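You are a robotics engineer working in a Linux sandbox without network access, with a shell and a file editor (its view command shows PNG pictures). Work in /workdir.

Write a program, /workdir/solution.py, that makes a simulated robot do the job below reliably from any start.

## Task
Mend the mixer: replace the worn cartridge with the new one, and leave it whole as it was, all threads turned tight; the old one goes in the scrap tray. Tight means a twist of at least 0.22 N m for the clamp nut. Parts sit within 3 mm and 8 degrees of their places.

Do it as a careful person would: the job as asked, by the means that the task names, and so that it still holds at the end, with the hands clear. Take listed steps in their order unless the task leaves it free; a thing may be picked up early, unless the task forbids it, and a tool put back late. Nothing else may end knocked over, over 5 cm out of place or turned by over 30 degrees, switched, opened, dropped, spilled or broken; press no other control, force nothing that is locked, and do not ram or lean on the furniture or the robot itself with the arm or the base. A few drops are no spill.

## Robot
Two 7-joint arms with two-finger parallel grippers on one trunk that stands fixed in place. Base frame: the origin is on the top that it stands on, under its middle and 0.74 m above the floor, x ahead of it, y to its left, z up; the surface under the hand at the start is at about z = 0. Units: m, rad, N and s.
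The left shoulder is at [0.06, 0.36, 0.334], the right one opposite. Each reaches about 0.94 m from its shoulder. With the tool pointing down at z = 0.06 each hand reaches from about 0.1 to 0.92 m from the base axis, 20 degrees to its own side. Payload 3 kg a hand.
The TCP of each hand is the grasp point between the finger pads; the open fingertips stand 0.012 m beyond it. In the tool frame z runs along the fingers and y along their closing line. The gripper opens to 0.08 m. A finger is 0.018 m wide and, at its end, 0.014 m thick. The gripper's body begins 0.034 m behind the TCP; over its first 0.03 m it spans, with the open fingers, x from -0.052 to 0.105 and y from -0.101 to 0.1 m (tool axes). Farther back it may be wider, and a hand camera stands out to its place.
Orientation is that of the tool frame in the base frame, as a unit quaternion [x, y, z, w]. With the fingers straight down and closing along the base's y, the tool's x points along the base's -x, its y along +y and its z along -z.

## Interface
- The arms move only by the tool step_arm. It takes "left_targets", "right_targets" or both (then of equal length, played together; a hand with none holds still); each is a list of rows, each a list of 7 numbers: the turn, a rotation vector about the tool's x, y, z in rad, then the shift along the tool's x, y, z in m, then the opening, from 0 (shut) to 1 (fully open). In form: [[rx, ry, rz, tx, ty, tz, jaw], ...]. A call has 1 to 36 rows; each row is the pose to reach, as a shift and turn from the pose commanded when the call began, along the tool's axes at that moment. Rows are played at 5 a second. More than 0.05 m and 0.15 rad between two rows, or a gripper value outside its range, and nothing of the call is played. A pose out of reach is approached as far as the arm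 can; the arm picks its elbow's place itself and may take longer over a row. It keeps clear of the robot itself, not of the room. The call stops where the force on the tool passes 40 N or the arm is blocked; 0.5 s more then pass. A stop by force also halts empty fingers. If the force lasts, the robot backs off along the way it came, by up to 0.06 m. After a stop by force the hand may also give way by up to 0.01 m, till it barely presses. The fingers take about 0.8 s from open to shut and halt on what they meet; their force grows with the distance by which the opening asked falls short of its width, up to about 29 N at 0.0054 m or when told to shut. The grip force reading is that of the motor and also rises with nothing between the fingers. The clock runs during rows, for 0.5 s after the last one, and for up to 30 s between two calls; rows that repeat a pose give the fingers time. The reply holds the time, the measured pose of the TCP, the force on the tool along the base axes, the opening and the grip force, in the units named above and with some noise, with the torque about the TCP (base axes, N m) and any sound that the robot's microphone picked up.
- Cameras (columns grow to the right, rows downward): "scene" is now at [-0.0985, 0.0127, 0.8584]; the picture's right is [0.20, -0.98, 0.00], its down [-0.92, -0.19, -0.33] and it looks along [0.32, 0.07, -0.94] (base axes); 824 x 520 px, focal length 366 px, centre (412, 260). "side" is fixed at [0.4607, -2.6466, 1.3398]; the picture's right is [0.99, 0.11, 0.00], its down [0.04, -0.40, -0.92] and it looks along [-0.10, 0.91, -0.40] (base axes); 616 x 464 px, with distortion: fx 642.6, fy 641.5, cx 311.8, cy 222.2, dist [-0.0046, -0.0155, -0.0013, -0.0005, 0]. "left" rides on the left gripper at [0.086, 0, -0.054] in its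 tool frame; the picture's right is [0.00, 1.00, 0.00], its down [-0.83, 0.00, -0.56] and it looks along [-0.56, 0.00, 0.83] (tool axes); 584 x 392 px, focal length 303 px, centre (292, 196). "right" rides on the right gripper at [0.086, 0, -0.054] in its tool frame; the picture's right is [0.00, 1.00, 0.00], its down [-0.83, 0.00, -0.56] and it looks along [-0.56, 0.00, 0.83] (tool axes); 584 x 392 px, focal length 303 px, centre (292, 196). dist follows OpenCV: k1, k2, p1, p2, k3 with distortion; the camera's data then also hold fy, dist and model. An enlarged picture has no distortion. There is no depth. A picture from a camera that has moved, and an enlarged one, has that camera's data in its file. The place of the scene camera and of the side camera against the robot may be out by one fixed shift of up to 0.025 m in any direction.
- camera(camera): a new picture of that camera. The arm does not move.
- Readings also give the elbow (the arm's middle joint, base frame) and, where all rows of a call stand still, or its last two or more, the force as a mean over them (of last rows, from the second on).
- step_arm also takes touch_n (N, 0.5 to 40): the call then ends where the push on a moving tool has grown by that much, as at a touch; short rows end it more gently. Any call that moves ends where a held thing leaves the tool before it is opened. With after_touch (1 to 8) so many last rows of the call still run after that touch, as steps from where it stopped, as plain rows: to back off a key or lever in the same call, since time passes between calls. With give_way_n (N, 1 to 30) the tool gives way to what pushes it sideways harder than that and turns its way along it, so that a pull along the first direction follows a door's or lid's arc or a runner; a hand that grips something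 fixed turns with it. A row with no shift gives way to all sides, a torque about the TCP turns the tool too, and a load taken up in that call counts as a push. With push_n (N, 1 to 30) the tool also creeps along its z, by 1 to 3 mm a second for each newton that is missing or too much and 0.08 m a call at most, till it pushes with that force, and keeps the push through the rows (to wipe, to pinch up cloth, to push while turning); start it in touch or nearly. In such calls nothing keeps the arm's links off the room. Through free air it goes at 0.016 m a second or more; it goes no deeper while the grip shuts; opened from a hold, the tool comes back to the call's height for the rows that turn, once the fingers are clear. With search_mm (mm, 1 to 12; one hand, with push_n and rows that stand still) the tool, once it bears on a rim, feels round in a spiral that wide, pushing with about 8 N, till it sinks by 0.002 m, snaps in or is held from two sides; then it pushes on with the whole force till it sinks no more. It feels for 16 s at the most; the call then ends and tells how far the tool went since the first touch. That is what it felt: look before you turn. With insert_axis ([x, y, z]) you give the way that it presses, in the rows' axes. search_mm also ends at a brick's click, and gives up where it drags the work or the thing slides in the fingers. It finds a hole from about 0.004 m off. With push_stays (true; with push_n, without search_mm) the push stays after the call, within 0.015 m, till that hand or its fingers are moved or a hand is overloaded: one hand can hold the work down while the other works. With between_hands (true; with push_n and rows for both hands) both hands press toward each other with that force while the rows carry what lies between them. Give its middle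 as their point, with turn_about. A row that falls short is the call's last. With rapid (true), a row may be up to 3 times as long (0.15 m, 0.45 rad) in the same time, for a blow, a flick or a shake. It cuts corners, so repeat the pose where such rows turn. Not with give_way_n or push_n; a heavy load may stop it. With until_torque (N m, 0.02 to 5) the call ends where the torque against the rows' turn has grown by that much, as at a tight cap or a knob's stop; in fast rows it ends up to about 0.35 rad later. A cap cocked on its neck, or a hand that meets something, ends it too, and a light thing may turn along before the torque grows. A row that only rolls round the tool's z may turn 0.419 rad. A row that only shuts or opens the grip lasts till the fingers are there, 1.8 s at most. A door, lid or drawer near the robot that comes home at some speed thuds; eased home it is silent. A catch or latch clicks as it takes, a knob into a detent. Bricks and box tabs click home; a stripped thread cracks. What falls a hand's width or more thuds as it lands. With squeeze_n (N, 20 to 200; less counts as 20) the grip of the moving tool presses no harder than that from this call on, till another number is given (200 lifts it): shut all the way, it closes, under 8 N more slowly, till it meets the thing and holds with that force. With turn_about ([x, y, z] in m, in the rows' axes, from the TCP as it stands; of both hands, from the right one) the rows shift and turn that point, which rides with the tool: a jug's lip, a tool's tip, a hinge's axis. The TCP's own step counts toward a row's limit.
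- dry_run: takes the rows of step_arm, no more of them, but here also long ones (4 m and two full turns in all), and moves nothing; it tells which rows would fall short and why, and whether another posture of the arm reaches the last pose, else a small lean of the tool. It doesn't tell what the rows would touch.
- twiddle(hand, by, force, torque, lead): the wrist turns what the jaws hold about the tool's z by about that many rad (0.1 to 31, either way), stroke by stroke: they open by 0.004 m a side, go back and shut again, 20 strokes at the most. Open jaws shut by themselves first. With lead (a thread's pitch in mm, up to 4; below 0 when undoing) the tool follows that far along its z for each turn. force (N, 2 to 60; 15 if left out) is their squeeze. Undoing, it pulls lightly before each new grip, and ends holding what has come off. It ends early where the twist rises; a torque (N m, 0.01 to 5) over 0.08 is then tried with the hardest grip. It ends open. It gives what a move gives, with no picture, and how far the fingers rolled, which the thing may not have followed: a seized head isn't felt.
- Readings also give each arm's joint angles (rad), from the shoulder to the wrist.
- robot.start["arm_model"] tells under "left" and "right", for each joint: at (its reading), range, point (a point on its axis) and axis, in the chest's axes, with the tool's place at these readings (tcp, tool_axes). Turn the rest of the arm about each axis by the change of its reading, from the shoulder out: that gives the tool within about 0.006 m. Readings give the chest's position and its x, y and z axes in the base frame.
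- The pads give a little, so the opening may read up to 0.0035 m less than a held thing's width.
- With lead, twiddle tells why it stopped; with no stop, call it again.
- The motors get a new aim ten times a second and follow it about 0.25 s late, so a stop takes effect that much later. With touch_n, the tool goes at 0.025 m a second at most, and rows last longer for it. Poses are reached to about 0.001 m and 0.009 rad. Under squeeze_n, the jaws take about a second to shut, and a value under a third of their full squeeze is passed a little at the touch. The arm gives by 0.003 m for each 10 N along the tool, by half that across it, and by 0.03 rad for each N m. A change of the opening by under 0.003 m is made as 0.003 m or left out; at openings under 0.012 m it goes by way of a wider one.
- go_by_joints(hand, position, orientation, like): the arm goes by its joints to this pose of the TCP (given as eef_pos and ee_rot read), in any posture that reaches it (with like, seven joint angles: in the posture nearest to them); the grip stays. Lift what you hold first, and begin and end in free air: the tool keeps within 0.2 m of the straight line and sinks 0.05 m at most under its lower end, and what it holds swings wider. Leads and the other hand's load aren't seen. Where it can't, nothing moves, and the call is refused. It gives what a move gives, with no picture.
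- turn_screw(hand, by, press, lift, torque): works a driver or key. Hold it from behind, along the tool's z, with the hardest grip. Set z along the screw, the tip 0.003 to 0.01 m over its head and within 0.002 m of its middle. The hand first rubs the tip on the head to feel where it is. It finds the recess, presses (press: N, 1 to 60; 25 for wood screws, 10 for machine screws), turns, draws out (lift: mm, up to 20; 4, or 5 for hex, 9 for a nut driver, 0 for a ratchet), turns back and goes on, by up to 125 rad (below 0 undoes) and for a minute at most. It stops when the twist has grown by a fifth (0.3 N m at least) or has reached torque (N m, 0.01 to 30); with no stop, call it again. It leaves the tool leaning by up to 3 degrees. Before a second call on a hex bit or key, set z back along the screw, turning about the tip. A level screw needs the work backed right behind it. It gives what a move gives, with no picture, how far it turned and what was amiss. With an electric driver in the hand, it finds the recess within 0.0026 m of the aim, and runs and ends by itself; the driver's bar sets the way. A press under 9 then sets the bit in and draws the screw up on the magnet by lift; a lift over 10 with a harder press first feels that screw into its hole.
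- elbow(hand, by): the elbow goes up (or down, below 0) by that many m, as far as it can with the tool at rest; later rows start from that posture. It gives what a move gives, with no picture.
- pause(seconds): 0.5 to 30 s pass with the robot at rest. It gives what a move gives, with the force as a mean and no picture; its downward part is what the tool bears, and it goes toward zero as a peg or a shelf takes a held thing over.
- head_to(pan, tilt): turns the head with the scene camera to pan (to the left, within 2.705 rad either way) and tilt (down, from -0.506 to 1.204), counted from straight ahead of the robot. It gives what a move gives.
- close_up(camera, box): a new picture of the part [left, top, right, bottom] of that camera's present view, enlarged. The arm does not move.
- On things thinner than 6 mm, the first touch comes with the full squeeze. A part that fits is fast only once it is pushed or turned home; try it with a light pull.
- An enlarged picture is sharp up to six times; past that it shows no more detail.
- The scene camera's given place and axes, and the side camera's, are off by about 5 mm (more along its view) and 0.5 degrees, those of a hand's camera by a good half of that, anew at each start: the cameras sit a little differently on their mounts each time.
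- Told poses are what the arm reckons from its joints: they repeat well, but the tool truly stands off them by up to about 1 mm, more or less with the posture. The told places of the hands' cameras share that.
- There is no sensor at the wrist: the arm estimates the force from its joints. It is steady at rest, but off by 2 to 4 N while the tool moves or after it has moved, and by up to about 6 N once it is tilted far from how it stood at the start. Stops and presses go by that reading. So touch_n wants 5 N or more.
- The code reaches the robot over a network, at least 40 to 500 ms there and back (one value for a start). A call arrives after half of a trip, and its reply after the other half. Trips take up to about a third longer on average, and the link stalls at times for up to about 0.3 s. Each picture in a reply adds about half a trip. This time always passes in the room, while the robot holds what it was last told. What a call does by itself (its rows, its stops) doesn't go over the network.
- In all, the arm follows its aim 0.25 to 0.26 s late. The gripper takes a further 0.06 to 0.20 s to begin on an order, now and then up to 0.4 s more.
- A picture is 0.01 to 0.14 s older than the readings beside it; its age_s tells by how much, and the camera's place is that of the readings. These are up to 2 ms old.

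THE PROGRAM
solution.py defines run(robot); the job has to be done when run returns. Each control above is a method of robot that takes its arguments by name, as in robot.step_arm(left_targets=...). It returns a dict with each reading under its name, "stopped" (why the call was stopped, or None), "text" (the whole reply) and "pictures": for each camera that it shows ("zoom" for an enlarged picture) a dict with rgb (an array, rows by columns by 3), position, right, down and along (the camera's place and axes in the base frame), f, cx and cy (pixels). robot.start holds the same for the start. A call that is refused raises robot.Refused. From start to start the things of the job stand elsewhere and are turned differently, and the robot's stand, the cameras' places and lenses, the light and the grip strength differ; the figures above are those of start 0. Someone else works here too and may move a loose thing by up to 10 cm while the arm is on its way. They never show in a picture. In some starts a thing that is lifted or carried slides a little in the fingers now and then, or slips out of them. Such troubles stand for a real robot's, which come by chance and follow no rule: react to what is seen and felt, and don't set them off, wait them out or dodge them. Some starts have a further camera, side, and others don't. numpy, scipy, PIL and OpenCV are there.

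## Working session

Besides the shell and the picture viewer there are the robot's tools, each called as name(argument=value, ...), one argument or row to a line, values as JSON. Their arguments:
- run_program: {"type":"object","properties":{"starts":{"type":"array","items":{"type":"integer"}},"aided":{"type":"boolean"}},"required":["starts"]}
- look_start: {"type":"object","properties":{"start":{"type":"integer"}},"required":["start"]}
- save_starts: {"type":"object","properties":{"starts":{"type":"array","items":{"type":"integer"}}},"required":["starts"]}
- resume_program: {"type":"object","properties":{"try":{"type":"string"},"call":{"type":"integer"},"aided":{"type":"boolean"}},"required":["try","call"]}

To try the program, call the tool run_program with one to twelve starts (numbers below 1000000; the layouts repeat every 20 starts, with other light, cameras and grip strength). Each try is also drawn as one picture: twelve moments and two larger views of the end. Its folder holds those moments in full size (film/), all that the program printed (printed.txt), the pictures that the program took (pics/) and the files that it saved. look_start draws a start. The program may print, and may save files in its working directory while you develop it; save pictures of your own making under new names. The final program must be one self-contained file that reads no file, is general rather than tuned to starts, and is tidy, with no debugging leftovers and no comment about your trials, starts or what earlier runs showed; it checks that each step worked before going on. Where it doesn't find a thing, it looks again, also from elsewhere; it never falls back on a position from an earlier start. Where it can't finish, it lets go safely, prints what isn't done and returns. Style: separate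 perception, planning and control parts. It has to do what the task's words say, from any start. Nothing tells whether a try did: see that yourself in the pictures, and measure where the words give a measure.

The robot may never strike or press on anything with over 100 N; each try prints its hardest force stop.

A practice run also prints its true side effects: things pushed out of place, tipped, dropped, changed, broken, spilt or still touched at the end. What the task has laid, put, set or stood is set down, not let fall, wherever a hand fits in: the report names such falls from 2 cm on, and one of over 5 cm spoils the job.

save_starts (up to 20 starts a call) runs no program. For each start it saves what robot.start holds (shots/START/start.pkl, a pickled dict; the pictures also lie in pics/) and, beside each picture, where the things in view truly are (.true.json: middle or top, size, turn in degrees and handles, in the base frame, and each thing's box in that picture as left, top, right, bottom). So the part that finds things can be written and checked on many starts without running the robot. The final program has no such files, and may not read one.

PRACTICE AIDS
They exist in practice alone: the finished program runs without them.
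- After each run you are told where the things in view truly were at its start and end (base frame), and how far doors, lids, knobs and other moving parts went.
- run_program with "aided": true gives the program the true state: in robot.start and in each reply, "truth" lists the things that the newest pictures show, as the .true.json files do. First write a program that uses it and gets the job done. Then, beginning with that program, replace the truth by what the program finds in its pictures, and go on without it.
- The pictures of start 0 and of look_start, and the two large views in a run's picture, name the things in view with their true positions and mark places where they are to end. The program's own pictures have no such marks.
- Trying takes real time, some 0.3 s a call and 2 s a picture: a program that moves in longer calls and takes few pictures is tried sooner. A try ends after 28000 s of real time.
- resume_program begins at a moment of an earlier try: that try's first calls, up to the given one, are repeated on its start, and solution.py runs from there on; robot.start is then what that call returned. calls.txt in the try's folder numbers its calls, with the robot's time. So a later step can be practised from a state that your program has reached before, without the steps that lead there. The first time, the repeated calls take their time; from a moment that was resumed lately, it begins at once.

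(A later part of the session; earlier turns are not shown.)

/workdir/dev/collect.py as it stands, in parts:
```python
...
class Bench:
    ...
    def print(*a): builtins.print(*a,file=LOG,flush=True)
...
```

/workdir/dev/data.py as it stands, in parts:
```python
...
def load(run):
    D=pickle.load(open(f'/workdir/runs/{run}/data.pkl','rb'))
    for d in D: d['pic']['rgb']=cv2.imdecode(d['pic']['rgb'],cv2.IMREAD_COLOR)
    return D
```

```bash
cd /workdir && cat old/c_plan.py old/d_control.py
```

```text
# =============================================================================
# Planning: reach, clearance, wrist angles, routes and places to lay parts
# =============================================================================

NEAR_REACH, FAR_REACH = 0.305, 0.76
WRIST_RANGE = (-2.0, 1.85)   # last joint, as far as the elbow stays up
TRAVEL_HEIGHT = 0.215
ENOUGH_ROOM = 0.02


def reach_of(side, xy):
    return float(np.linalg.norm(np.asarray(xy)[:2] - SHOULDERS[side]))


def reaches(side, xy):
    return NEAR_REACH <= reach_of(side, xy) <= FAR_REACH


def wrist_angle(side, xy, yaw):
    """The last joint's angle for this yaw, with the elbow up."""
    turn = yaw - bearing(np.asarray(xy)[:2] - SHOULDERS[side])
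    return turn if side == "left" else -turn


def wrist_yaws(side, xy, yaw):
    """Those of yaw and its full turns that the wrist can take there."""
    turns = [wrap(yaw) + 2 * np.pi * k for k in (-1, 0, 1)]
    return [y for y in turns if WRIST_RANGE[0] <= wrist_angle(side, xy, y) <= WRIST_RANGE[1]]


def box_points(low, high, spacing=0.012):
    axes = [np.linspace(a, b, int(np.ceil((b - a) / spacing)) + 1) for a, b in zip(low, high)]
    return np.stack(np.meshgrid(*axes), -1).reshape(-1, 3)


def hand_points(opening):
    """Points that fill the gripper and its camera, in the tool frame."""
    gap = opening / 2
    finger = np.vstack([box_points((-0.01, gap, -0.01), (0.01, gap + 0.015, 0.012)),
                        box_points((-0.011, gap + 0.005, -0.034), (0.011, gap + 0.028, -0.012))])
    return np.vstack([
        finger, finger * [1, -1, 1],
        box_points((-0.022, -0.103, -0.034), (0.022, 0.103, -0.034)),
        box_points((-0.032, -0.104, -0.12), (0.032, 0.104, -0.06), 0.02),
        box_points((0.03, -0.015, -0.07), (0.106, 0.015, -0.034), 0.015),
        box_points((-0.055, -0.03, -0.11), (-0.03, 0.03, -0.045), 0.02),
        box_points((-0.05, -0.09, -0.2), (0.05, 0.09, -0.14), 0.03)])


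def in_frame(points, place):
    return (points - [*place.xy, 0.0]) @ about_z(place.heading)


def box_distance(points, low, high):
    beyond = np.maximum(np.asarray(low) - points, points - np.asarray(high))
    return np.linalg.norm(np.maximum(beyond, 0), axis=-1) + np.minimum(beyond.max(-1), 0)


def post_distance(points, xy, radius, top):
    beyond = np.stack([np.linalg.norm(points[..., :2] - xy, axis=-1) - radius,
                       points[..., 2] - top], -1)
    return np.linalg.norm(np.maximum(beyond, 0), axis=-1) + np.minimum(beyond.max(-1), 0)


def lever_distance(points, place, foot):
    return box_distance(in_frame(points, place), (0, -0.012, foot),
                        (LEVER_REACH, 0.012, foot + KINDS["lever"].height))


def room(world, points, ignore=()):
    """The least distance from a cloud of points (or from each of several) to anything."""
    gaps = [post_distance(points, np.zeros(2), 0.05, 1.0)]
    for xy in SHOULDERS.values():
        gaps.append(post_distance(points, xy, 0.095, 0.45))
        gaps.append(np.maximum(post_distance(points, xy, 0.13, 0.45), 0.22 - points[..., 2]))
    local = in_frame(points, world.mixer)
    gaps.append(box_distance(local, -PLATE_SIZE * [0.5, 0.5, 0], PLATE_SIZE * [0.5, 0.5, 1]))
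    if "mixer" not in ignore:
        top = max([0.1] + [KINDS[n].seat + KINDS[n].height for n in world.fitted])
        gaps.append(post_distance(points, world.mixer.xy, 0.027, top))
        gaps.append(box_distance(local, (0, -0.018, 0.03), (0.1, 0.018, 0.08)))
        if "lever" in world.fitted:
            gaps.append(lever_distance(points, world.mixer, KINDS["lever"].seat))
    if world.tray is not None and "tray" not in ignore:
        gaps.append(box_distance(in_frame(points, world.tray),
                                 -TRAY_SIZE * [0.5, 0.5, 0], TRAY_SIZE * [0.5, 0.5, 1]))
    if world.leaflet is not None:
        deep, wide, high = LEAFLET_SIZE
        local = in_frame(points, world.leaflet)
        over_slope = (local[..., 2] * deep - local[..., 0] * high) / np.hypot(deep, high)
        gaps.append(np.maximum(over_slope,
                               box_distance(local, (0, -wide / 2, 0), (deep, wide / 2, high))))
    for name, place in world.loose.items():
        if name not in ignore:
            gaps.append(post_distance(points, place.xy, KINDS[name].radius, KINDS[name].height))
            if name == "lever":
                gaps.append(lever_distance(points, place, 0.0))
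    return np.min([gap.min(-1) for gap in gaps], 0)


def hand_room(world, position, yaw, opening, ignore=(), pitch=0.0):
    return room(world, position + hand_points(opening) @ tool_axes(yaw, pitch).T, ignore)


def approach_opening(name):
    return min(FULL_OPENING, KINDS[name].grip_width + 0.03)


def ranked_yaws(world, side, position, opening, ignore=(), liked=0.0, allowed=None):
    """Yaws for a hand that comes down to this position: the roomiest first, then the nearest to
    the liked one. Gives (yaw, room) pairs."""
    if allowed is None:
        allowed = liked + np.radians(np.arange(0, 360, 10))
    options = []
    for wish in allowed:
        for yaw in wrist_yaws(side, position, wish):
            gap = min(hand_room(world, position + [0, 0, rise], yaw, opening, ignore)
                      for rise in (0.0, 0.03, 0.06))
            strain = abs(wrist_angle(side, position, yaw) - np.mean(WRIST_RANGE))
            cost = -min(gap, ENOUGH_ROOM) + 0.002 * abs(wrap(yaw - liked)) + 0.0002 * strain
            options.append((cost, yaw, gap))
    return [(yaw, gap) for _, yaw, gap in sorted(options)]


def route(world, side, start, start_yaw, goal, goal_yaw, opening, load=None):
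    """Waypoints (position, yaw) to the goal: straight as seen from above, but for a bend round the
    arm's own shoulder, and as high as the things on the way ask. load: points of a held part."""
    shoulder = SHOULDERS[side]
    count = 2 + int(max(np.linalg.norm(goal[:2] - start[:2]) / 0.015,
                        abs(goal_yaw - start_yaw) / 0.13))
    shares = np.linspace(0, 1, count)
    track = start[:2] + shares[:, None] * (goal[:2] - start[:2]) - shoulder
    radii = np.linalg.norm(track, axis=1)
    least = min(NEAR_REACH + 0.02, radii[0], radii[-1])
    track = shoulder + track * (np.maximum(radii, least) / radii)[:, None]
    yaws = start_yaw + shares * (goal_yaw - start_yaw)
    heights = np.unique([start[2], goal[2], *np.arange(min(start[2], goal[2]), 0.42, 0.02)])
    shape = hand_points(opening) if load is None else np.vstack([hand_points(opening), load])
    lifts = heights[:, None, None] * [0, 0, 1]
    gaps = np.array([room(world, [*xy, 0] + shape @ tool_axes(yaw).T + lifts)
                     for xy, yaw in zip(track, yaws)])
    toll = 0.02 * heights + 20 * np.maximum(0.03 - gaps, 0) + 1000 * np.maximum(0.008 - gaps, 0)
    summed = np.cumsum(toll, 1)
    low, high = np.minimum.outer(*[np.arange(len(heights))] * 2), \
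        np.maximum.outer(*[np.arange(len(heights))] * 2)
    climb = np.abs(heights[:, None] - heights)
    cost = np.where(heights == start[2], 0.0, np.inf)
    came_from = []
    for station in range(count):
        passed = summed[station][high] - summed[station][low] + toll[station][low]
        totals = cost[:, None] + passed + climb
        came_from.append(totals.argmin(0))
        cost = totals.min(0)
    level, way = int(np.flatnonzero(heights == goal[2])[0]), []
    for station in reversed(range(count)):
        way.append((np.array([*track[station], heights[level]]), yaws[station]))
        level = came_from[station][level]
        way.append((np.array([*track[station], heights[level]]), yaws[station]))
    return way[::-1]


def load_points(name, heading=0.0):
    """Points of a held part in the tool frame; heading counts from the tool's x."""
    kind = KINDS[name]
    foot, radius = kind.grip_height, kind.radius
    points = box_points((-radius, -radius, foot), (radius, radius, foot))
    if name == "lever":
        handle = box_points((0, -0.012, foot - 0.02), (LEVER_REACH, 0.012, foot - 0.02))
        points = np.vstack([points, handle @ about_z(heading)])
    return points


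def free_spot(world, name, sides, near):
    """A clear place on the bench for this part within these hands' reach, close to a point."""
    kind = KINDS[name]
    grid = np.stack(np.meshgrid(np.arange(0.1, 0.6, 0.02), np.arange(-0.5, 0.5, 0.02)), -1)
    spots = sorted(grid.reshape(-1, 2), key=lambda xy: np.linalg.norm(xy - near))
    heading = world.mixer.heading
    for margin in (0.07, 0.05, 0.03):
        for xy in spots:
            if not all(NEAR_REACH + 0.04 < reach_of(s, xy) < FAR_REACH - 0.1 for s in sides):
                continue
            ends = [xy] + ([xy + (LEVER_REACH - kind.radius) * unit(heading)]
                           if name == "lever" else [])
            if any(world.bench.margin(end) < kind.radius + margin / 2
                   or room(world, np.array([[*end, 0.005], [*end, kind.height]]), (name,))
                   < kind.radius + margin for end in ends):
                continue
            position = np.array([*xy, kind.grip_height])
            if hand_room(world, position, heading - np.pi, FULL_OPENING, (name,)) > ENOUGH_ROOM:
                return Place(xy.copy(), heading)
    raise Trouble(f"there is no free place on the bench for the {TITLES[name]}")
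# =============================================================================
# Control: one hand's moves, grips and touches
# =============================================================================

class Hand:
    """One arm. It keeps track of the commanded pose, from which the robot counts each row."""

    def __init__(self, robot, side):
        self.robot, self.side = robot, side
        self.read(robot.start)
        self.adopt_measured_pose()
        self.jaw = min(1.0, self.opening / FULL_OPENING)

    def read(self, reply):
        self.reply = reply
        self.position = np.array(reply[self.side + "_eef_pos"], float)
        self.axes = Rotation.from_quat(reply[self.side + "_ee_rot"]).as_matrix()
        self.force = np.array(reply[self.side + "_contact_force"], float)
        self.opening = reply[self.side + "_opening"]
        self.joints = reply[self.side + "_joint angles"]

    def adopt_measured_pose(self):
        """Take the measured pose as the commanded one, after a call that chose its own end."""
        wrist = self.joints[6] if self.side == "left" else -self.joints[6]
        rough = bearing(self.position[:2] - SHOULDERS[self.side]) + wrist
        self.yaw = rough + wrap(np.arctan2(-self.axes[0, 1], self.axes[1, 1]) - rough)
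        self.pitch = Rotation.from_matrix(tool_axes(self.yaw).T @ self.axes).as_rotvec()[1]
        self.aim, self.aim_axes = self.position.copy(), self.axes.copy()

    def rows(self, poses, jaw):
        return [[float(v) for v in (*Rotation.from_matrix(self.aim_axes.T @ axes).as_rotvec(),
                                    *(self.aim_axes.T @ (position - self.aim)), jaw)]
                for position, axes in poses]

    def play(self, poses, jaw=None, **options):
        """One call through these (position, axes) poses. Tells whether it ran to its end."""
        self.jaw = self.jaw if jaw is None else jaw
        try:
            reply = self.robot.step_arm(**{self.side + "_targets": self.rows(poses, self.jaw)},
                                        **options)
        except self.robot.Refused as refusal:
            raise Trouble(f"a move was refused: {refusal}") from refusal
        self.read(reply)
        stop = reply["stopped"] or ""
        short = "out of reach" in reply["text"]
        if not stop and not short:
            self.aim, self.aim_axes = poses[-1][0].copy(), poses[-1][1]
            return True
        if "as much as was asked" in stop and not short:
            self.aim[2] = self.position[2]
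            return False
        self.adopt_measured_pose()
        if "left the tool" in stop:
            raise Slipped(stop)
        raise Trouble(f"the {self.side} hand did not get through: {stop or reply['text'].split('out of reach')[1].splitlines()[0]}")

    def follow(self, waypoints, jaw=None, stride=0.03):
        """Go through (position, yaw) or (position, yaw, pitch) waypoints."""
        corners = np.array([[*self.aim, self.yaw, self.pitch]]
                           + [[*position, *angles, 0.0][:5] for position, *angles in waypoints])
        legs = np.diff(corners, axis=0)
        rows_due = np.maximum(np.linalg.norm(legs[:, :3], axis=1) / stride,
                              np.linalg.norm(legs[:, 3:], axis=1) / 0.13)
        marks = np.concatenate([[0.0], np.cumsum(rows_due + 1e-9)])
        samples = np.linspace(0, marks[-1], int(np.ceil(marks[-1])) + 1)[1:]
        steps = np.stack([np.interp(samples, marks, column) for column in corners.T], 1)
        for first in range(0, len(steps), 22):
            part = steps[first:first + 22]
            self.play([(s[:3], tool_axes(*s[3:])) for s in part], jaw)
            self.yaw, self.pitch = part[-1][3:]

    def shift(self, offset, stride=0.03):
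        """A straight move by this offset; the tool keeps its axes."""
        count = max(1, int(np.ceil(np.linalg.norm(offset) / stride)))
        start = self.aim.copy()
        poses = [(start + np.asarray(offset) * (i + 1) / count, self.aim_axes)
                 for i in range(count)]
        for first in range(0, count, 36):
            self.play(poses[first:first + 36])

    def descend_onto(self, position, yaw, steps=3, rise=0.003):
        """Come down to a pose in short steps, each of which takes out the error of the last."""
        target = np.asarray(position, float)
        self.follow([(target + [0, 0, steps * rise], yaw)])
        for left in range(steps, 0, -1):
            error = target + [0, 0, left * rise] - self.position
            turn = Rotation.from_matrix(tool_axes(yaw) @ self.axes.T).as_rotvec()
            self.play([(self.aim + 0.8 * error - [0, 0, rise],
                        Rotation.from_rotvec(0.6 * turn).as_matrix() @ self.aim_axes)])

    def set_opening(self, opening):
        self.play([(self.aim, self.aim_axes)], min(1.0, opening / FULL_OPENING))

    def feel_down(self, depth, force=7.0):
        """Go down slowly by this much at most. Tells whether something stopped the tool."""
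        floor = self.aim[2] - depth
        while self.aim[2] - floor > 0.0002:
            way = min(self.aim[2] - floor, 0.06)
            count = int(np.ceil(way / 0.002))
            poses = [(self.aim - [0, 0, way * (i + 1) / count], self.aim_axes)
                     for i in range(count)]
            if not self.play(poses, touch_n=force):
                return True
        return False

    def press(self, force, seconds=1.0, **options):
        """Push along the tool with this force."""
        rows = self.rows([(self.aim, self.aim_axes)] * int(5 * seconds), self.jaw)
        self.read(self.robot.step_arm(**{self.side + "_targets": rows}, push_n=force, **options))
        self.adopt_measured_pose()
        return self.reply

    def twiddle(self, **options):
        self.read(self.robot.twiddle(hand=self.side, **options))
        self.adopt_measured_pose()
        holding = self.reply[self.side + "_finger_force"] > 5
        self.jaw = 0.0 if holding else min(1.0, self.opening / FULL_OPENING)
        return self.reply["stopped"] or ""

    def straighten(self, yaw):
        """Turn to this yaw on the spot and bring the elbow back over the line of reach."""
        turn = bearing(self.aim[:2] - SHOULDERS[self.side])
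        posture = [turn if self.side == "right" else -turn, 0.0, 0.0, 2.5, 0.0, 0.9,
                   wrist_angle(self.side, self.aim, yaw)]
        quaternion = Rotation.from_matrix(tool_axes(yaw)).as_quat()
        self.read(self.robot.go_by_joints(hand=self.side, position=[float(v) for v in self.aim],
                                          orientation=[float(v) for v in quaternion],
                                          like=[float(v) for v in posture]))
        self.adopt_measured_pose()

    def can_follow(self, waypoints):
        """Ask the robot, without moving, whether the arm gets through these waypoints."""
        picks = np.unique(np.linspace(0, len(waypoints) - 1, 30).round().astype(int))
        poses = [(waypoints[i][0], tool_axes(*waypoints[i][1:])) for i in picks]
        reply = self.robot.dry_run(**{self.side + "_targets": self.rows(poses, self.jaw)})
        return "fall short" not in reply["text"]
```

```bash
cd /workdir && cat dev/aided1.py dev/collect.py | head -280; cat dev/t_part.py dev/t_scene.py dev/core.py dev/draw.py dev/data.py dev/mont.py
```

```text
NAMES={'mixer lever':'lever','cover sleeve':'sleeve','clamp nut':'nut','pressure ring':'ring','worn cartridge':'old','new cartridge':'new'}
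class Bench:
    def margin(self,xy): return min(0.58-xy[0],0.5-abs(xy[1]))
def absorb(world,reply,known):
    for t in reply.get('truth',[]):
        h=np.radians(t['yaw']-90)
        if t['name']=='scrap tray' and 'top' in t: world.tray=Place(np.array(t['top'][:2]),np.radians(t['yaw']))
        elif t['name']=='mixer leaflet': world.leaflet=Place(np.array(t['centre'][:2])+0.0965*unit(h),h+np.pi)
        elif t['name'] in NAMES:
            n=NAMES[t['name']]; xy=np.array(t['centre'][:2])-unit(h)*{'lever':0.0298,'new':0.0015,'old':0.0015}.get(n,0)
            known[n]=(xy,h,t['foot_top_z'][0],t['tilt'])
            if n in world.loose:
                if np.linalg.norm(world.loose[n].xy-xy)>0.004: print('  MOVED',n,world.loose[n].xy,xy.round(3),t['tilt'])
                world.loose[n]=Place(xy,h)
def run(robot):
    np.set_printoptions(suppress=True,precision=4)
    try: run1(robot)
    except Trouble as e: print('TROUBLE',e)
def run1(robot):
    world=World(bench=Bench(),fitted=['old','ring','nut','sleeve','lever']); known={}
    absorb(world,robot.start,known)
    world.mixer=Place(known['sleeve'][0],np.pi); world.loose['new']=Place(*known['new'][:2])
    hands={s:Hand(robot,s) for s in SHOULDERS}; R=hands['right']; M=world.mixer.xy
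    import builtins; LOG=open('log.txt','w')
    def print(*a): builtins.print(*a,file=LOG,flush=True)
    def log(tag,H,extra=''):
        r=H.reply; print(f"[{tag}] t={r['time_s']} {H.side[0]} p={H.position} F={H.force} o={H.opening} g={r[H.side+'_finger_force']}",[l for l in r['text'].split('\n') if l.startswith(('heard','fingers rolled','sank','went'))],extra)
    def inhand(tag,H,n):
        absorb(world,robot.camera(camera=H.side),known)
        xy,h,z,tilt=known[n]; d=H.axes.T@(np.array([*xy,z])-H.position)
        print(f'   inhand {n} {tag}',(d*1000).round(1),'yaw',round(np.degrees(wrap(h-H.yaw-np.pi))),'tilt',tilt,'o',H.opening)
    def goto(H,p,yaw,opening=None,load=None,stride=0.03):
        H.follow(route(world,H.side,H.aim,H.yaw,np.array(p,float),yaw,H.opening if opening is None else opening,load),None if opening is None else opening/0.08,stride)
    def rest(H):
        s=1 if H.side=='left' else -1
        if abs(H.aim[1])>0.62: return
        goto(H,[0.27,s*0.65,0.36],s*0.5)
    def put(H,n,xy,floor,yaw):
        k=KINDS[n]
        goto(H,[*xy,floor+k.grip_height+0.04],yaw,load=load_points(n))
        inhand('before put',H,n)
        H.shift([0,0,-0.03]); t=H.feel_down(0.016); log('put '+n,H,f'expected {floor+k.grip_height} {t}')
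        H.set_opening(approach_opening(n)); H.shift([0,0,0.065])
        world.loose[n]=Place(xy,yaw+np.pi)
        absorb(world,robot.camera(camera=H.side),known)
    def pick(H,n,allowed=None,liked=0.0):
        k=KINDS[n]
        for i in range(4):
            pl=world.loose[n]; p=np.array([*pl.xy,k.grip_height])
            yaw,gap=ranked_yaws(world,H.side,p,approach_opening(n),(n,),liked(pl) if callable(liked) else liked,allowed(pl) if allowed else None)[0]
            goto(H,p+[0,0,0.065],yaw,approach_opening(n))
            absorb(world,robot.camera(camera=H.side),known); absorb(world,robot.camera(camera='scene'),known)
            if np.linalg.norm(world.loose[n].xy-pl.xy)<0.01: break
        pl=world.loose[n]
        H.descend_onto([*pl.xy,k.grip_height],yaw); H.set_opening(0); log('pick '+n,H,f'gap {gap:.3f} yaw {yaw:.2f}')
        del world.loose[n]
        H.shift([0,0,0.03],0.01); inhand('after pick',H,n)
        return wrap(pl.heading-yaw)
    def take(H,n):
        k=KINDS[n]; yaw=wrist_yaws(H.side,M,0.0)[0]
        goto(H,[*M,0.2],yaw,approach_opening(n))
        H.descend_onto([*M,k.seat+k.grip_height],yaw)
        if n=='nut':
            for i in range(4):
                why=H.twiddle(by=-30,force=30,lead=-1.5); log('undo',H,why)
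                if 'come off' in why: break
        else:
            H.set_opening(0); log('grip '+n,H); H.shift([0,0,0.014],0.002); log('pull',H)
        world.fitted.remove(n)
        top=max([0.1]+[KINDS[m].seat+KINDS[m].height for m in world.fitted])
        H.shift([0,0,top+0.015+k.grip_height-H.position[2]],0.01)
        if n=='nut':
            print(H.joints); H.follow([(H.aim,yaw)]); print(H.joints)
        inhand('after take',H,n)

    def recover(H,n,e):
        log('SLIP '+n,H,str(e)[:40]); robot.pause(seconds=2)
        known.pop(n,None)
        absorb(world,robot.camera(camera='scene'),known); absorb(world,robot.camera(camera=H.side),known)
        H.set_opening(0.08); H.shift([0,0,max(0.001,0.22-H.position[2])]); rest(H)
        absorb(world,robot.camera(camera='scene'),known)
        print('  LANDED',n,known.get(n))
        if n not in known or known[n][3]>10: raise Trouble('not upright')
        if known[n][2]>0.05:
            if n not in world.fitted: world.fitted.append(n)
        else: world.loose[n]=Place(*known[n][:2])
    for H in hands.values(): rest(H)
    for n in ('lever','sleeve','nut','ring'):
        while n in world.fitted:
            spot=free_spot(world,n,['right'],M+[0.05,-0.1])
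            try:
                take(R,n); put(R,n,spot.xy,0,0.0)
                if n=='nut': R.shift([0,0,0.13]); R.straighten(0.0); log('straight',R,R.joints)
            except Slipped as e: recover(R,n,e)
    absorb(world,robot.camera(camera='scene'),known)
    L=hands['left']
    def to_tray(H):
        p=np.array([*world.tray.xy,0.053]); yaw,gap=ranked_yaws(world,H.side,p,0.054,('tray',))[0]; print('tray gap',gap)
        put(H,'old',world.tray.xy,0.004,yaw)
    while 'old' in world.fitted or np.linalg.norm(world.loose['old'].xy-world.tray.xy)>0.035:
        src=M if 'old' in world.fitted else world.loose['old'].xy
        both=[H for H in (R,L) if reaches(H.side,src) and reaches(H.side,world.tray.xy)]
        H=both[0] if both else (R if reaches('right',src) else L)
        rest(L if H is R else R)
        try:
            (take if 'old' in world.fitted else pick)(H,'old')
            if both: to_tray(H)
            else: put(H,'old',free_spot(world,'old',['right','left'],world.tray.xy).xy,0,0.0)
        except Slipped as e: recover(H,'old',e)
    rest(L)
    absorb(world,robot.camera(camera='scene'),known)
    def fit(n):
        k=KINDS[n]
        if n=='new': rel=pick(R,n,liked=lambda pl:pl.heading-np.pi,allowed=lambda pl:[pl.heading-np.pi+a for a in np.radians(np.arange(0,360,10)) if wrist_yaws('right',M,a)])
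        elif n=='lever': rel=pick(R,n,liked=lambda pl:pl.heading-np.pi,allowed=lambda pl:[pl.heading-np.pi,pl.heading])
        else: pick(R,n); rel=np.pi
        yaw=wrist_yaws('right',M,np.pi-rel)[0]
        top=max([0.1]+[KINDS[m].seat+KINDS[m].height for m in world.fitted])
        goto(R,[*M,top+0.015+k.grip_height],yaw,load=load_points(n))
        inhand('before fit',R,n)
        entry={'new':0.1,'ring':0.123,'nut':0.111,'sleeve':0.116,'lever':0.140}[n]
        R.descend_onto([*M,entry+0.002+k.grip_height],yaw); log('entry '+n,R)
        t=R.feel_down(entry+0.002-k.seat+0.004); log('in '+n,R,f'foot {R.position[2]-k.grip_height:.4f} seat {k.seat} {t}')
        if n in('sleeve','lever'):
            for f in (15,22,30):
                R.press(f); log(f'press {f}',R,f'foot {R.position[2]-k.grip_height:.4f}')
                if 'heard' in R.reply['text']: break
        if n=='nut':
            for i in range(4):
                why=R.twiddle(by=30,force=30,lead=1.5,torque=0.4); log('tighten',R,why)
                if why: break
        R.set_opening(approach_opening(n)); world.fitted.append(n)
        R.shift([0,0,0.2-R.position[2]])
        if n=='nut': print(R.joints); R.shift([0,0,0.03]); R.straighten(0.0); log('straight',R,R.joints)
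        absorb(world,robot.camera(camera='right'),known); print('   now',n,known[n])
    for n in ('new','ring','nut','sleeve','lever'):
        while n not in world.fitted:
            H=R if reaches('right',world.loose[n].xy) else L
            try:
                if H is R: fit(n)
                else: rest(R); pick(L,n); spot=free_spot(world,n,['right','left'],M); put(L,n,spot.xy,0,0.0); rest(L)
            except Slipped as e: recover(H,n,e)
    rest(R)
NAMES={'mixer lever':'lever','cover sleeve':'sleeve','clamp nut':'nut','pressure ring':'ring','worn cartridge':'old','new cartridge':'new'}
class Bench:
    def margin(self,xy): return min(0.58-xy[0],0.5-abs(xy[1]))
def absorb(world,reply,known):
    for t in reply.get('truth',[]):
        h=np.radians(t['yaw']-90)
        if t['name']=='scrap tray' and 'top' in t: world.tray=Place(np.array(t['top'][:2]),np.radians(t['yaw']))
        elif t['name']=='mixer leaflet': world.leaflet=Place(np.array(t['centre'][:2])+0.0965*unit(h),h+np.pi)
        elif t['name'] in NAMES:
            n=NAMES[t['name']]; xy=np.array(t['centre'][:2])-unit(h)*{'lever':0.0298,'new':0.0015,'old':0.0015}.get(n,0)
            known[n]=(xy,h,t['foot_top_z'][0],t['tilt'])
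            if n in world.loose:
                if np.linalg.norm(world.loose[n].xy-xy)>0.004: print('  MOVED',n,world.loose[n].xy,xy.round(3),t['tilt'])
                world.loose[n]=Place(xy,h)
def run(robot):
    np.set_printoptions(suppress=True,precision=4)
    try: run1(robot)
    except Trouble as e: print('TROUBLE',e)
def run1(robot):
    world=World(bench=Bench(),fitted=['old','ring','nut','sleeve','lever']); known={}
    absorb(world,robot.start,known)
    world.mixer=Place(known['sleeve'][0],np.pi); world.loose['new']=Place(*known['new'][:2])
    hands={s:Hand(robot,s) for s in SHOULDERS}; R=hands['right']; M=world.mixer.xy
    import builtins; LOG=open('log.txt','w')
    def print(*a): builtins.print(*a,file=LOG,flush=True)
    def log(tag,H,extra=''):
        r=H.reply; print(f"[{tag}] t={r['time_s']} {H.side[0]} p={H.position} F={H.force} o={H.opening} g={r[H.side+'_finger_force']}",[l for l in r['text'].split('\n') if l.startswith(('heard','fingers rolled','sank','went'))],extra)
    import pickle; DATA=[]
    def shot(tag,H,P=None,size=0.12,cam=None):
        cam=cam or H.side
        pic=robot.start['pictures'][cam]; h,w=pic['rgb'].shape[:2]
        if cam=='scene': c,Rm=pic['position'],np.array([pic['right'],pic['down'],pic['along']])
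        else:
            c=H.position+H.axes@[0.086,0,-0.054]; Rm=(H.axes@np.array([[0,1,0],[-0.827,0,-0.563],[-0.563,0,0.827]]).T).T
        if P is None: box=[0,0,w,h]
        else:
            d=Rm@(np.array(P)-c); u,v=pic['cx']+pic['f']*d[0]/d[2],pic['cy']+pic['f']*d[1]/d[2]
            hh=min(h/2,max(h/12,pic['f']*size/2/d[2])); hw=hh*w/h
            u=np.clip(u,hw,w-hw); v=np.clip(v,hh,h-hh); box=[int(u-hw),int(v-hh),int(u+hw),int(v+hh)]
        r=robot.close_up(camera=cam,box=box); p=dict(r['pictures']['zoom'])
        p['rgb']=cv2.imencode('.png',p['rgb'])[1]
        DATA.append(dict(tag=tag,cam=cam,pic=p,truth=r.get('truth'),pos=H.position.copy(),axes=H.axes.copy(),opening=H.opening,M=M,box=box))
        pickle.dump(DATA,open('data.pkl','wb'))
    def views(tag,H,xy,z,size,yaws=(0,1.2,2.4),rise=0.075):
        for y in yaws:
            ys=wrist_yaws(H.side,xy,y)
            if not ys: continue
            p=np.array([*xy,z+rise])
            while hand_room(world,p,ys[0],0.08)<0.02: p[2]+=0.01
            goto(H,p,ys[0],0.08); shot(tag,H,[*xy,z],size)
    def inhand(tag,H,n):
        shot('inhand '+n,H,H.position+H.axes@[0,0,0.02 if n in('old','new') else 0.003],0.1)
        absorb(world,robot.camera(camera=H.side),known)
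        xy,h,z,tilt=known[n]; d=H.axes.T@(np.array([*xy,z])-H.position)
        print(f'   inhand {n} {tag}',(d*1000).round(1),'yaw',round(np.degrees(wrap(h-H.yaw-np.pi))),'tilt',tilt,'o',H.opening)
    def goto(H,p,yaw,opening=None,load=None,stride=0.03):
        H.follow(route(world,H.side,H.aim,H.yaw,np.array(p,float),yaw,H.opening if opening is None else opening,load),None if opening is None else opening/0.08,stride)
    def rest(H):
        s=1 if H.side=='left' else -1
        if abs(H.aim[1])>0.62: return
        goto(H,[0.27,s*0.65,0.36],s*0.5)
    def put(H,n,xy,floor,yaw):
        k=KINDS[n]
        goto(H,[*xy,floor+k.grip_height+0.04],yaw,load=load_points(n))
        inhand('before put',H,n)
        H.shift([0,0,-0.03]); t=H.feel_down(0.016); log('put '+n,H,f'expected {floor+k.grip_height} {t}')
        H.set_opening(approach_opening(n)); H.shift([0,0,0.065])
        world.loose[n]=Place(xy,yaw+np.pi)
        absorb(world,robot.camera(camera=H.side),known)
    def pick(H,n,allowed=None,liked=0.0):
        k=KINDS[n]
        for i in range(4):
            pl=world.loose[n]; p=np.array([*pl.xy,k.grip_height])
            yaw,gap=ranked_yaws(world,H.side,p,approach_opening(n),(n,),liked(pl) if callable(liked) else liked,allowed(pl) if allowed else None)[0]
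            goto(H,p+[0,0,0.065],yaw,approach_opening(n))
            absorb(world,robot.camera(camera=H.side),known); absorb(world,robot.camera(camera='scene'),known)
            if np.linalg.norm(world.loose[n].xy-pl.xy)<0.01: break
        pl=world.loose[n]
        H.descend_onto([*pl.xy,k.grip_height],yaw); H.set_opening(0); log('pick '+n,H,f'gap {gap:.3f} yaw {yaw:.2f}')
        del world.loose[n]
        H.shift([0,0,0.03],0.01); inhand('after pick',H,n)
        return wrap(pl.heading-yaw)
    def take(H,n):
        k=KINDS[n]; yaw=wrist_yaws(H.side,M,0.0)[0]
        goto(H,[*M,0.2],yaw,approach_opening(n))
        H.descend_onto([*M,k.seat+k.grip_height],yaw)
        if n=='nut':
            for i in range(4):
                why=H.twiddle(by=-30,force=30,lead=-1.5); log('undo',H,why)
                if 'come off' in why: break
        else:
            H.set_opening(0); log('grip '+n,H); H.shift([0,0,0.014],0.002); log('pull',H)
        world.fitted.remove(n)
        top=max([0.1]+[KINDS[m].seat+KINDS[m].height for m in world.fitted])
        H.shift([0,0,top+0.015+k.grip_height-H.position[2]],0.01)
        if n=='nut':
            print(H.joints); H.follow([(H.aim,yaw)]); print(H.joints)
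        inhand('after take',H,n)

    def recover(H,n,e):
        log('SLIP '+n,H,str(e)[:40]); robot.pause(seconds=2)
        known.pop(n,None)
        absorb(world,robot.camera(camera='scene'),known); absorb(world,robot.camera(camera=H.side),known)
        H.set_opening(0.08); H.shift([0,0,max(0.001,0.22-H.position[2])]); rest(H)
        absorb(world,robot.camera(camera='scene'),known)
        print('  LANDED',n,known.get(n))
        if n not in known or known[n][3]>10: raise Trouble('not upright')
        if known[n][2]>0.05:
            if n not in world.fitted: world.fitted.append(n)
        else: world.loose[n]=Place(*known[n][:2])

    for H in hands.values(): rest(H)
    shot('scene',R,None,cam='scene'); shot('scene',R,[0.28,0.05,0],0.42,cam='scene')
    for y,off,z,pitch in ((-0.6,0.0,0.2,0),(0.9,0.0,0.2,0),(2.4,0.0,0.2,0),(0.0,0.05,0.24,-0.3),(1.6,-0.03,0.2,0.2)):
        p=np.array([*(M+off*unit(y)),z]); goto(R,p,y,0.08); R.follow([(p,y,pitch)])
        shot('calib',R,[*M,0.03],0.2)
    views('table new',R,world.loose['new'].xy,0.04,0.1,rise=0.085)
    for n in ('lever','sleeve','nut','ring','old'):
        views('mixer '+n,R,M,KINDS[n].seat+0.02,0.1,yaws=(0,1.5),rise=0.07)
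        spot=free_spot(world,n,['right'],M+[0.05,-0.1])
        take(R,n); put(R,n,spot.xy,0,0.0)
        if n=='nut': R.shift([0,0,0.13]); R.straighten(0.0)
        views('table '+n,R,spot.xy,KINDS[n].height/2,0.15 if n=='lever' else 0.09,yaws=(0,0.9,1.8))
    views('mixer none',R,M,0.09,0.1,yaws=(0,1.5),rise=0.06)
    p=np.array([*world.tray.xy,0.2]); H=R if reaches('right',p) else hands['left']
    if H is not R: rest(R)
    goto(H,p,ranked_yaws(world,H.side,p,0.08)[0][0],0.08); shot('tray',H)
    rest(H); shot('scene end',R,None,cam='scene'); shot('scene end',R,[0.3,-0.1,0],0.5,cam='scene')
from core import source
import numpy as np, cv2, pickle, json, time, glob
from mont import mont
from draw import overlay
from data import load
G=source('/workdir/src/[123]*.py'); globals().update(G)
np.set_printoptions(suppress=True,precision=4,linewidth=170)
NAMES={'lever':'mixer lever','sleeve':'cover sleeve','nut':'clamp nut','ring':'pressure ring','old':'worn cartridge','new':'new cartridge'}
def true_pose(t,n):
    h=np.radians(t['yaw']-90); return Pose.level(np.array([*t['centre'][:2],t['foot_top_z'][0]])-unit(h)*{'lever':.0298,'new':.0015,'old':.0015}.get(n,0),h)
D=load('016_start4'); mount=Pose(np.array([.0011,-.0031,-.0012]),turn([.0071,.0042,-.0097]))
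W=World(mixer=Pose.level([.2816,.1,0],np.pi))
for i in (7,9,14,15,21,28,35,42):
    d=D[i]; v=View(d['pic'],mount); n=d['tag'].split()[1]; tp=true_pose([t for t in d['truth'] if t['name']==NAMES[n]][0],n); row=[]
    for m in PARTS:
        t0=time.time(); s=find_at(v,W,m,tp.outer(PARTS[n].shape.middle)+[.008,-.006,0],W.sights())[0]
        row.append(f"{m} {s.merit:.2f}({s.edges:.2f},{s.colour:.2f})"+(f"{(s.pose.origin-tp.origin)*1000}{np.degrees(s.pose.tilt):.0f} {time.time()-t0:.1f}s" if m==n else ''))
    print(i,n,'|',' '.join(row))
for i in (48,49):
  v=View(D[i]['pic']); s=search(v,PLATE,[W.mixer],.03,LEVEL,others=[(BODY,W.mixer)])[0]; v.camera=v.camera.shifted(W.mixer.origin-s.pose.origin)
  W.tray=find_tray(v,[]); W.leaflet=find_leaflet(View(D[48]['pic']),[])
  for m in PARTS:
    tp=true_pose([t for t in D[48]['truth'] if t['name']==NAMES[m]][0],m); t0=time.time()
    print(i,m,[(round(s.merit,2),round(1000*np.linalg.norm(s.pose.origin-tp.origin)),round(np.degrees(s.pose.tilt))) for s in find_anywhere(v,W,m,W.sights())[:4]],round(time.time()-t0,1))
from core import source
import numpy as np, cv2, pickle, json, time, glob
from mont import mont
from draw import overlay
G=source('/workdir/src/[123]*.py'); globals().update(G)
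np.set_printoptions(suppress=True,precision=3,linewidth=170)
ims=[]
for s in range(20):
    st=pickle.load(open(f'/workdir/shots/{s}/start.pkl','rb')); v=View(st['pictures']['scene']); t0=time.time()
    T={t['name']:t for t in json.load(open(glob.glob(f'/workdir/shots/{s}/pics/*scene.true.json')[0]))['things']}
    m=find_mixer(v); t1=time.time(); e=m.pose.origin-[*T['cover sleeve']['centre'][:2],0]
    v=View(st['pictures']['scene']); v.camera=v.camera.shifted(-e); mp=m.pose.shifted(-e)
    t=find_tray(v,[(MIXER,mp)]); t2=time.time(); l=find_leaflet(v,[(MIXER,mp)]); t3=time.time()
    L=T['mixer leaflet']; h=np.radians(L['yaw']+90); foot=np.array([*L['centre'][:2],0])-.0965*unit(h)
    print(s,'mix',e,round(np.degrees(wrap(m.pose.heading-np.pi))),round(m.merit,2),'tray',t.pose.origin-[*T['scrap tray'].get('top',T['scrap tray'].get('centre'))[:2],0],round((np.degrees(t.pose.heading)-T['scrap tray']['yaw']+90)%180-90),round(t.merit,2),
      'leaf',l.pose.origin-foot,round(np.degrees(l.pose.heading-h)),round(l.merit,2),np.diff([t0,t1,t2,t3]).round(1))
    if s in(0,2,11,19): ims.append(overlay(v,[(MIXER,mp),(TRAY,t.pose),(LEAFLET,l.pose)],zoom=3)[100:1100,700:2000])
mont(ims,'/workdir/m.png',2,900)
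# dev: load the sources as one module
import glob,sys,os
sys.path.insert(0,'/workdir/dev')
def source(pattern='/workdir/src/*.py'):
    G={}
    for f in sorted(glob.glob(pattern)): exec(compile(open(f).read(),f,'exec'),G)
    return G
import numpy as np, cv2
def overlay(view,items,others=(),zoom=2,col=(0,255,0),img=None):
    im=cv2.resize(view.rgb,None,fx=zoom,fy=zoom,interpolation=cv2.INTER_CUBIC) if img is None else img
    for shape,pose in items:
        _,px,n=view.outline(shape,pose,others)
        for p in px: cv2.circle(im,tuple(np.round(((p+.5)*zoom-.5)*8).astype(int)),8,col,-1,cv2.LINE_AA,3)
    return im
import pickle,cv2,numpy as np
def load(run):
    D=pickle.load(open(f'/workdir/runs/{run}/data.pkl','rb'))
    for d in D: d['pic']['rgb']=cv2.imdecode(d['pic']['rgb'],cv2.IMREAD_COLOR)
    return D
import sys,glob
from PIL import Image, ImageDraw
def mont(files,out,cols=2,w=640,labels=None):
    ims=[Image.open(f).convert('RGB') if isinstance(f,str) else Image.fromarray(f) for f in files]
    ims=[i.resize((w,int(i.height*w/i.width)),Image.LANCZOS) for i in ims]
    h=max(i.height for i in ims); rows=(len(ims)+cols-1)//cols
    M=Image.new('RGB',(w*cols,h*rows))
    for k,i in enumerate(ims):
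        t=labels[k] if labels else (files[k].split('/')[-1] if isinstance(files[k],str) else str(k))
        ImageDraw.Draw(i).text((3,3),t,fill=(255,255,0))
        M.paste(i,(k%cols*w,k//cols*h))
    M.save(out)
if __name__=='__main__':
    mont(sys.argv[4:],sys.argv[1],int(sys.argv[2]),int(sys.argv[3]))
```

View /workdir/start0/pics/000_scene.png

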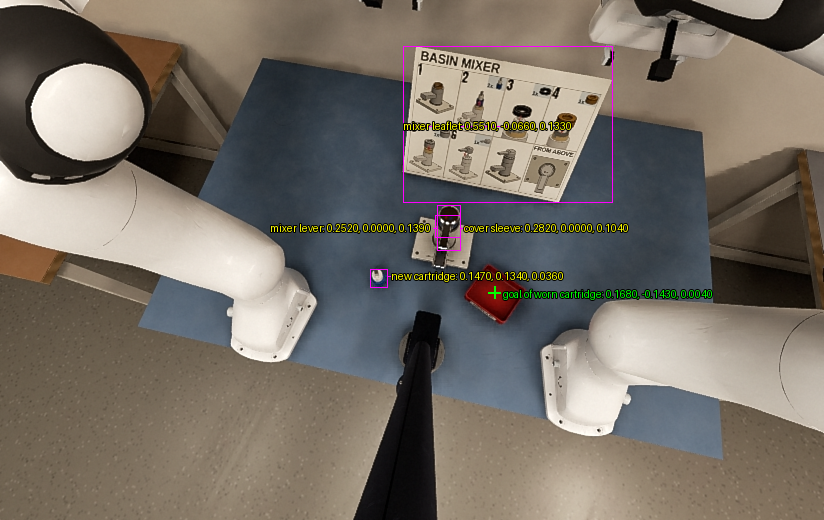

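```bash
cd /workdir && ls runs | tail -8 && ls runs/016_start4 runs/016_start4/pics | head -24 && cat runs/016_start4/pics/$(ls runs/016_start4/pics | grep zoom.json | head -1) && tail -5 runs/016_start4/calls.txt | cut -c1-200; python3 - <<'P'
import json,glob,numpy as np
for s in range(20):
    T={t['name']:t for t in json.load(open(glob.glob(f'/workdir/shots/{s}/pics/*scene.true.json')[0]))['things']}
    m=T['cover sleeve']['centre']; n=T.get('new cartridge'); t=T['scrap tray']; tc=t.get('top',t.get('centre')); L=T['mixer leaflet']
    d=lambda p:(round(np.hypot(p[0]-.06,p[1]+.36),2),round(np.hypot(p[0]-.06,p[1]-.36),2))
    print(s,'mix',np.round(m[:2],2),*d(m),'| new',*((np.round(n['centre'][:2],2),*d(n['centre']),round(n['yaw']-90)) if n else ()),'| tray',np.round(tc[:2],2),*d(tc),'| leaf',np.round(L['centre'][:2],2),round(L['yaw']+90))
P
```

```text
014_start0
015_start0
015_start1
015_start2
015_start3
016_start3
016_start4
016_start5
runs/016_start4:
calls.txt
data.pkl
film
film.png
log.txt
pics
printed.txt
solution.py

runs/016_start4/pics:
000_left.json
000_left.png
000_right.json
000_right.png
000_scene.json
000_scene.png
004_zoom.json
004_zoom.png
005_zoom.json
005_zoom.png
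010_zoom.json
010_zoom.png
014_zoom.json
{"position": [-0.0878, 0.0014, 0.8647], "right": [0.0194, -0.9998, 0.0], "down": [-0.9087, -0.0176, -0.4172], "along": [0.4171, 0.0081, -0.9088], "f": 385.1, "cx": 412.0, "cy": 260.0, "age_s": 0.11}179 361.0 s close_up
180 366.7 s step_arm
181 369.9 s step_arm
182 370.1 s close_up
183 370.2 s close_up
0 mix [0.28 0.  ] 0.42 0.42 | new [0.15 0.13] 0.5 0.24 -70 | tray [ 0.17 -0.14] 0.24 0.51 | leaf [ 0.55 -0.07] -1
1 mix [0.18 0.1 ] 0.48 0.29 | new [ 0.17 -0.03] 0.35 0.41 -112 | tray [ 0.1  -0.13] 0.23 0.49 | leaf [0.41 0.1 ] -11
2 mix [0.28 0.1 ] 0.51 0.34 | new [0.38 0.06] 0.53 0.44 41 | tray [ 0.16 -0.04] 0.33 0.41 | leaf [0.59 0.05] 2
3 mix [0.23 0.05] 0.44 0.35 | new [0.28 0.17] 0.57 0.29 -190 | tray [ 0.34 -0.13] 0.36 0.57 | leaf [0.57 0.13] 6
4 mix [0.28 0.1 ] 0.51 0.34 | new [0.36 0.13] 0.58 0.38 -153 | tray [ 0.25 -0.16] 0.27 0.56 | leaf [ 0.64 -0.  ] 4
5 mix [0.28 0.1 ] 0.51 0.34 | new [0.12 0.05] 0.41 0.32 -256 | tray [ 0.28 -0.2 ] 0.27 0.6 | leaf [0.61 0.17] 13
6 mix [0.28 0.1 ] 0.51 0.34 | new [0.14 0.12] 0.49 0.25 -170 | tray [ 0.25 -0.09] 0.33 0.49 | leaf [0.6 0.1] 3
7 mix [0.18 0.  ] 0.38 0.38 | new [0.22 0.18] 0.56 0.24 -235 | tray [ 0.16 -0.24] 0.16 0.61 | leaf [0.5  0.01] 6
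8 mix [0.28 0.  ] 0.42 0.42 | new [0.28 0.16] 0.56 0.3 -148 | tray [ 0.17 -0.14] 0.24 0.51 | leaf [ 0.51 -0.03] -20
9 mix [0.28 0.  ] 0.42 0.42 | new [0.16 0.16] 0.53 0.22 33 | tray [ 0.24 -0.23] 0.22 0.62 | leaf [0.5 0.1] -3
10 mix [0.28 0.15] 0.56 0.31 | new [0.41 0.18] 0.65 0.39 33 | tray [ 0.35 -0.  ] 0.46 0.47 | leaf [0.56 0.14] 4
11 mix [0.28 0.1 ] 0.51 0.34 | new [0.29 0.26] 0.66 0.25 10 | tray [ 0.24 -0.12] 0.3 0.51 | leaf [0.52 0.17] -10
12 mix [0.28 0.1 ] 0.51 0.34 | new [0.15 0.13] 0.5 0.25 -81 | tray [ 0.19 -0.12] 0.28 0.49 | leaf [0.53 0.05] -10
13 mix [0.28 0.15] 0.56 0.31 | new [0.33 0.29] 0.71 0.28 42 | tray [ 0.34 -0.12] 0.37 0.55 | leaf [0.55 0.22] -11
14 mix [0.28 0.15] 0.56 0.31 | new [0.26 0.3 ] 0.69 0.21 -61 | tray [ 0.3  -0.02] 0.42 0.45 | leaf [0.63 0.01] 3
15 mix [0.23 0.15] 0.54 0.27 | new [0.31 0.02] 0.45 0.42 -265 | tray [ 0.13 -0.1 ] 0.26 0.47 | leaf [0.58 0.2 ] -4
16 mix [0.28 0.  ] 0.42 0.42 | new [ 0.08 -0.08] 0.29 0.44 25 | tray [ 0.38 -0.14] 0.39 0.6 | leaf [0.61 0.01] 10
17 mix [0.28 0.15] 0.56 0.31 | new [0.35 0.27] 0.69 0.3 -80 | tray [ 0.22 -0.14] 0.27 0.52 | leaf [0.51 0.03] 8
18 mix [0.28 0.1 ] 0.51 0.34 | new [0.11 0.1 ] 0.47 0.26 -30 | tray [ 0.28 -0.11] 0.33 0.52 | leaf [0.52 0.16] 12
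19 mix [0.28 0.  ] 0.42 0.42 | new [ 0.16 -0.13] 0.25 0.5 -101 | tray [ 0.34 -0.22] 0.31 0.64 | leaf [0.56 0.02] 13
```

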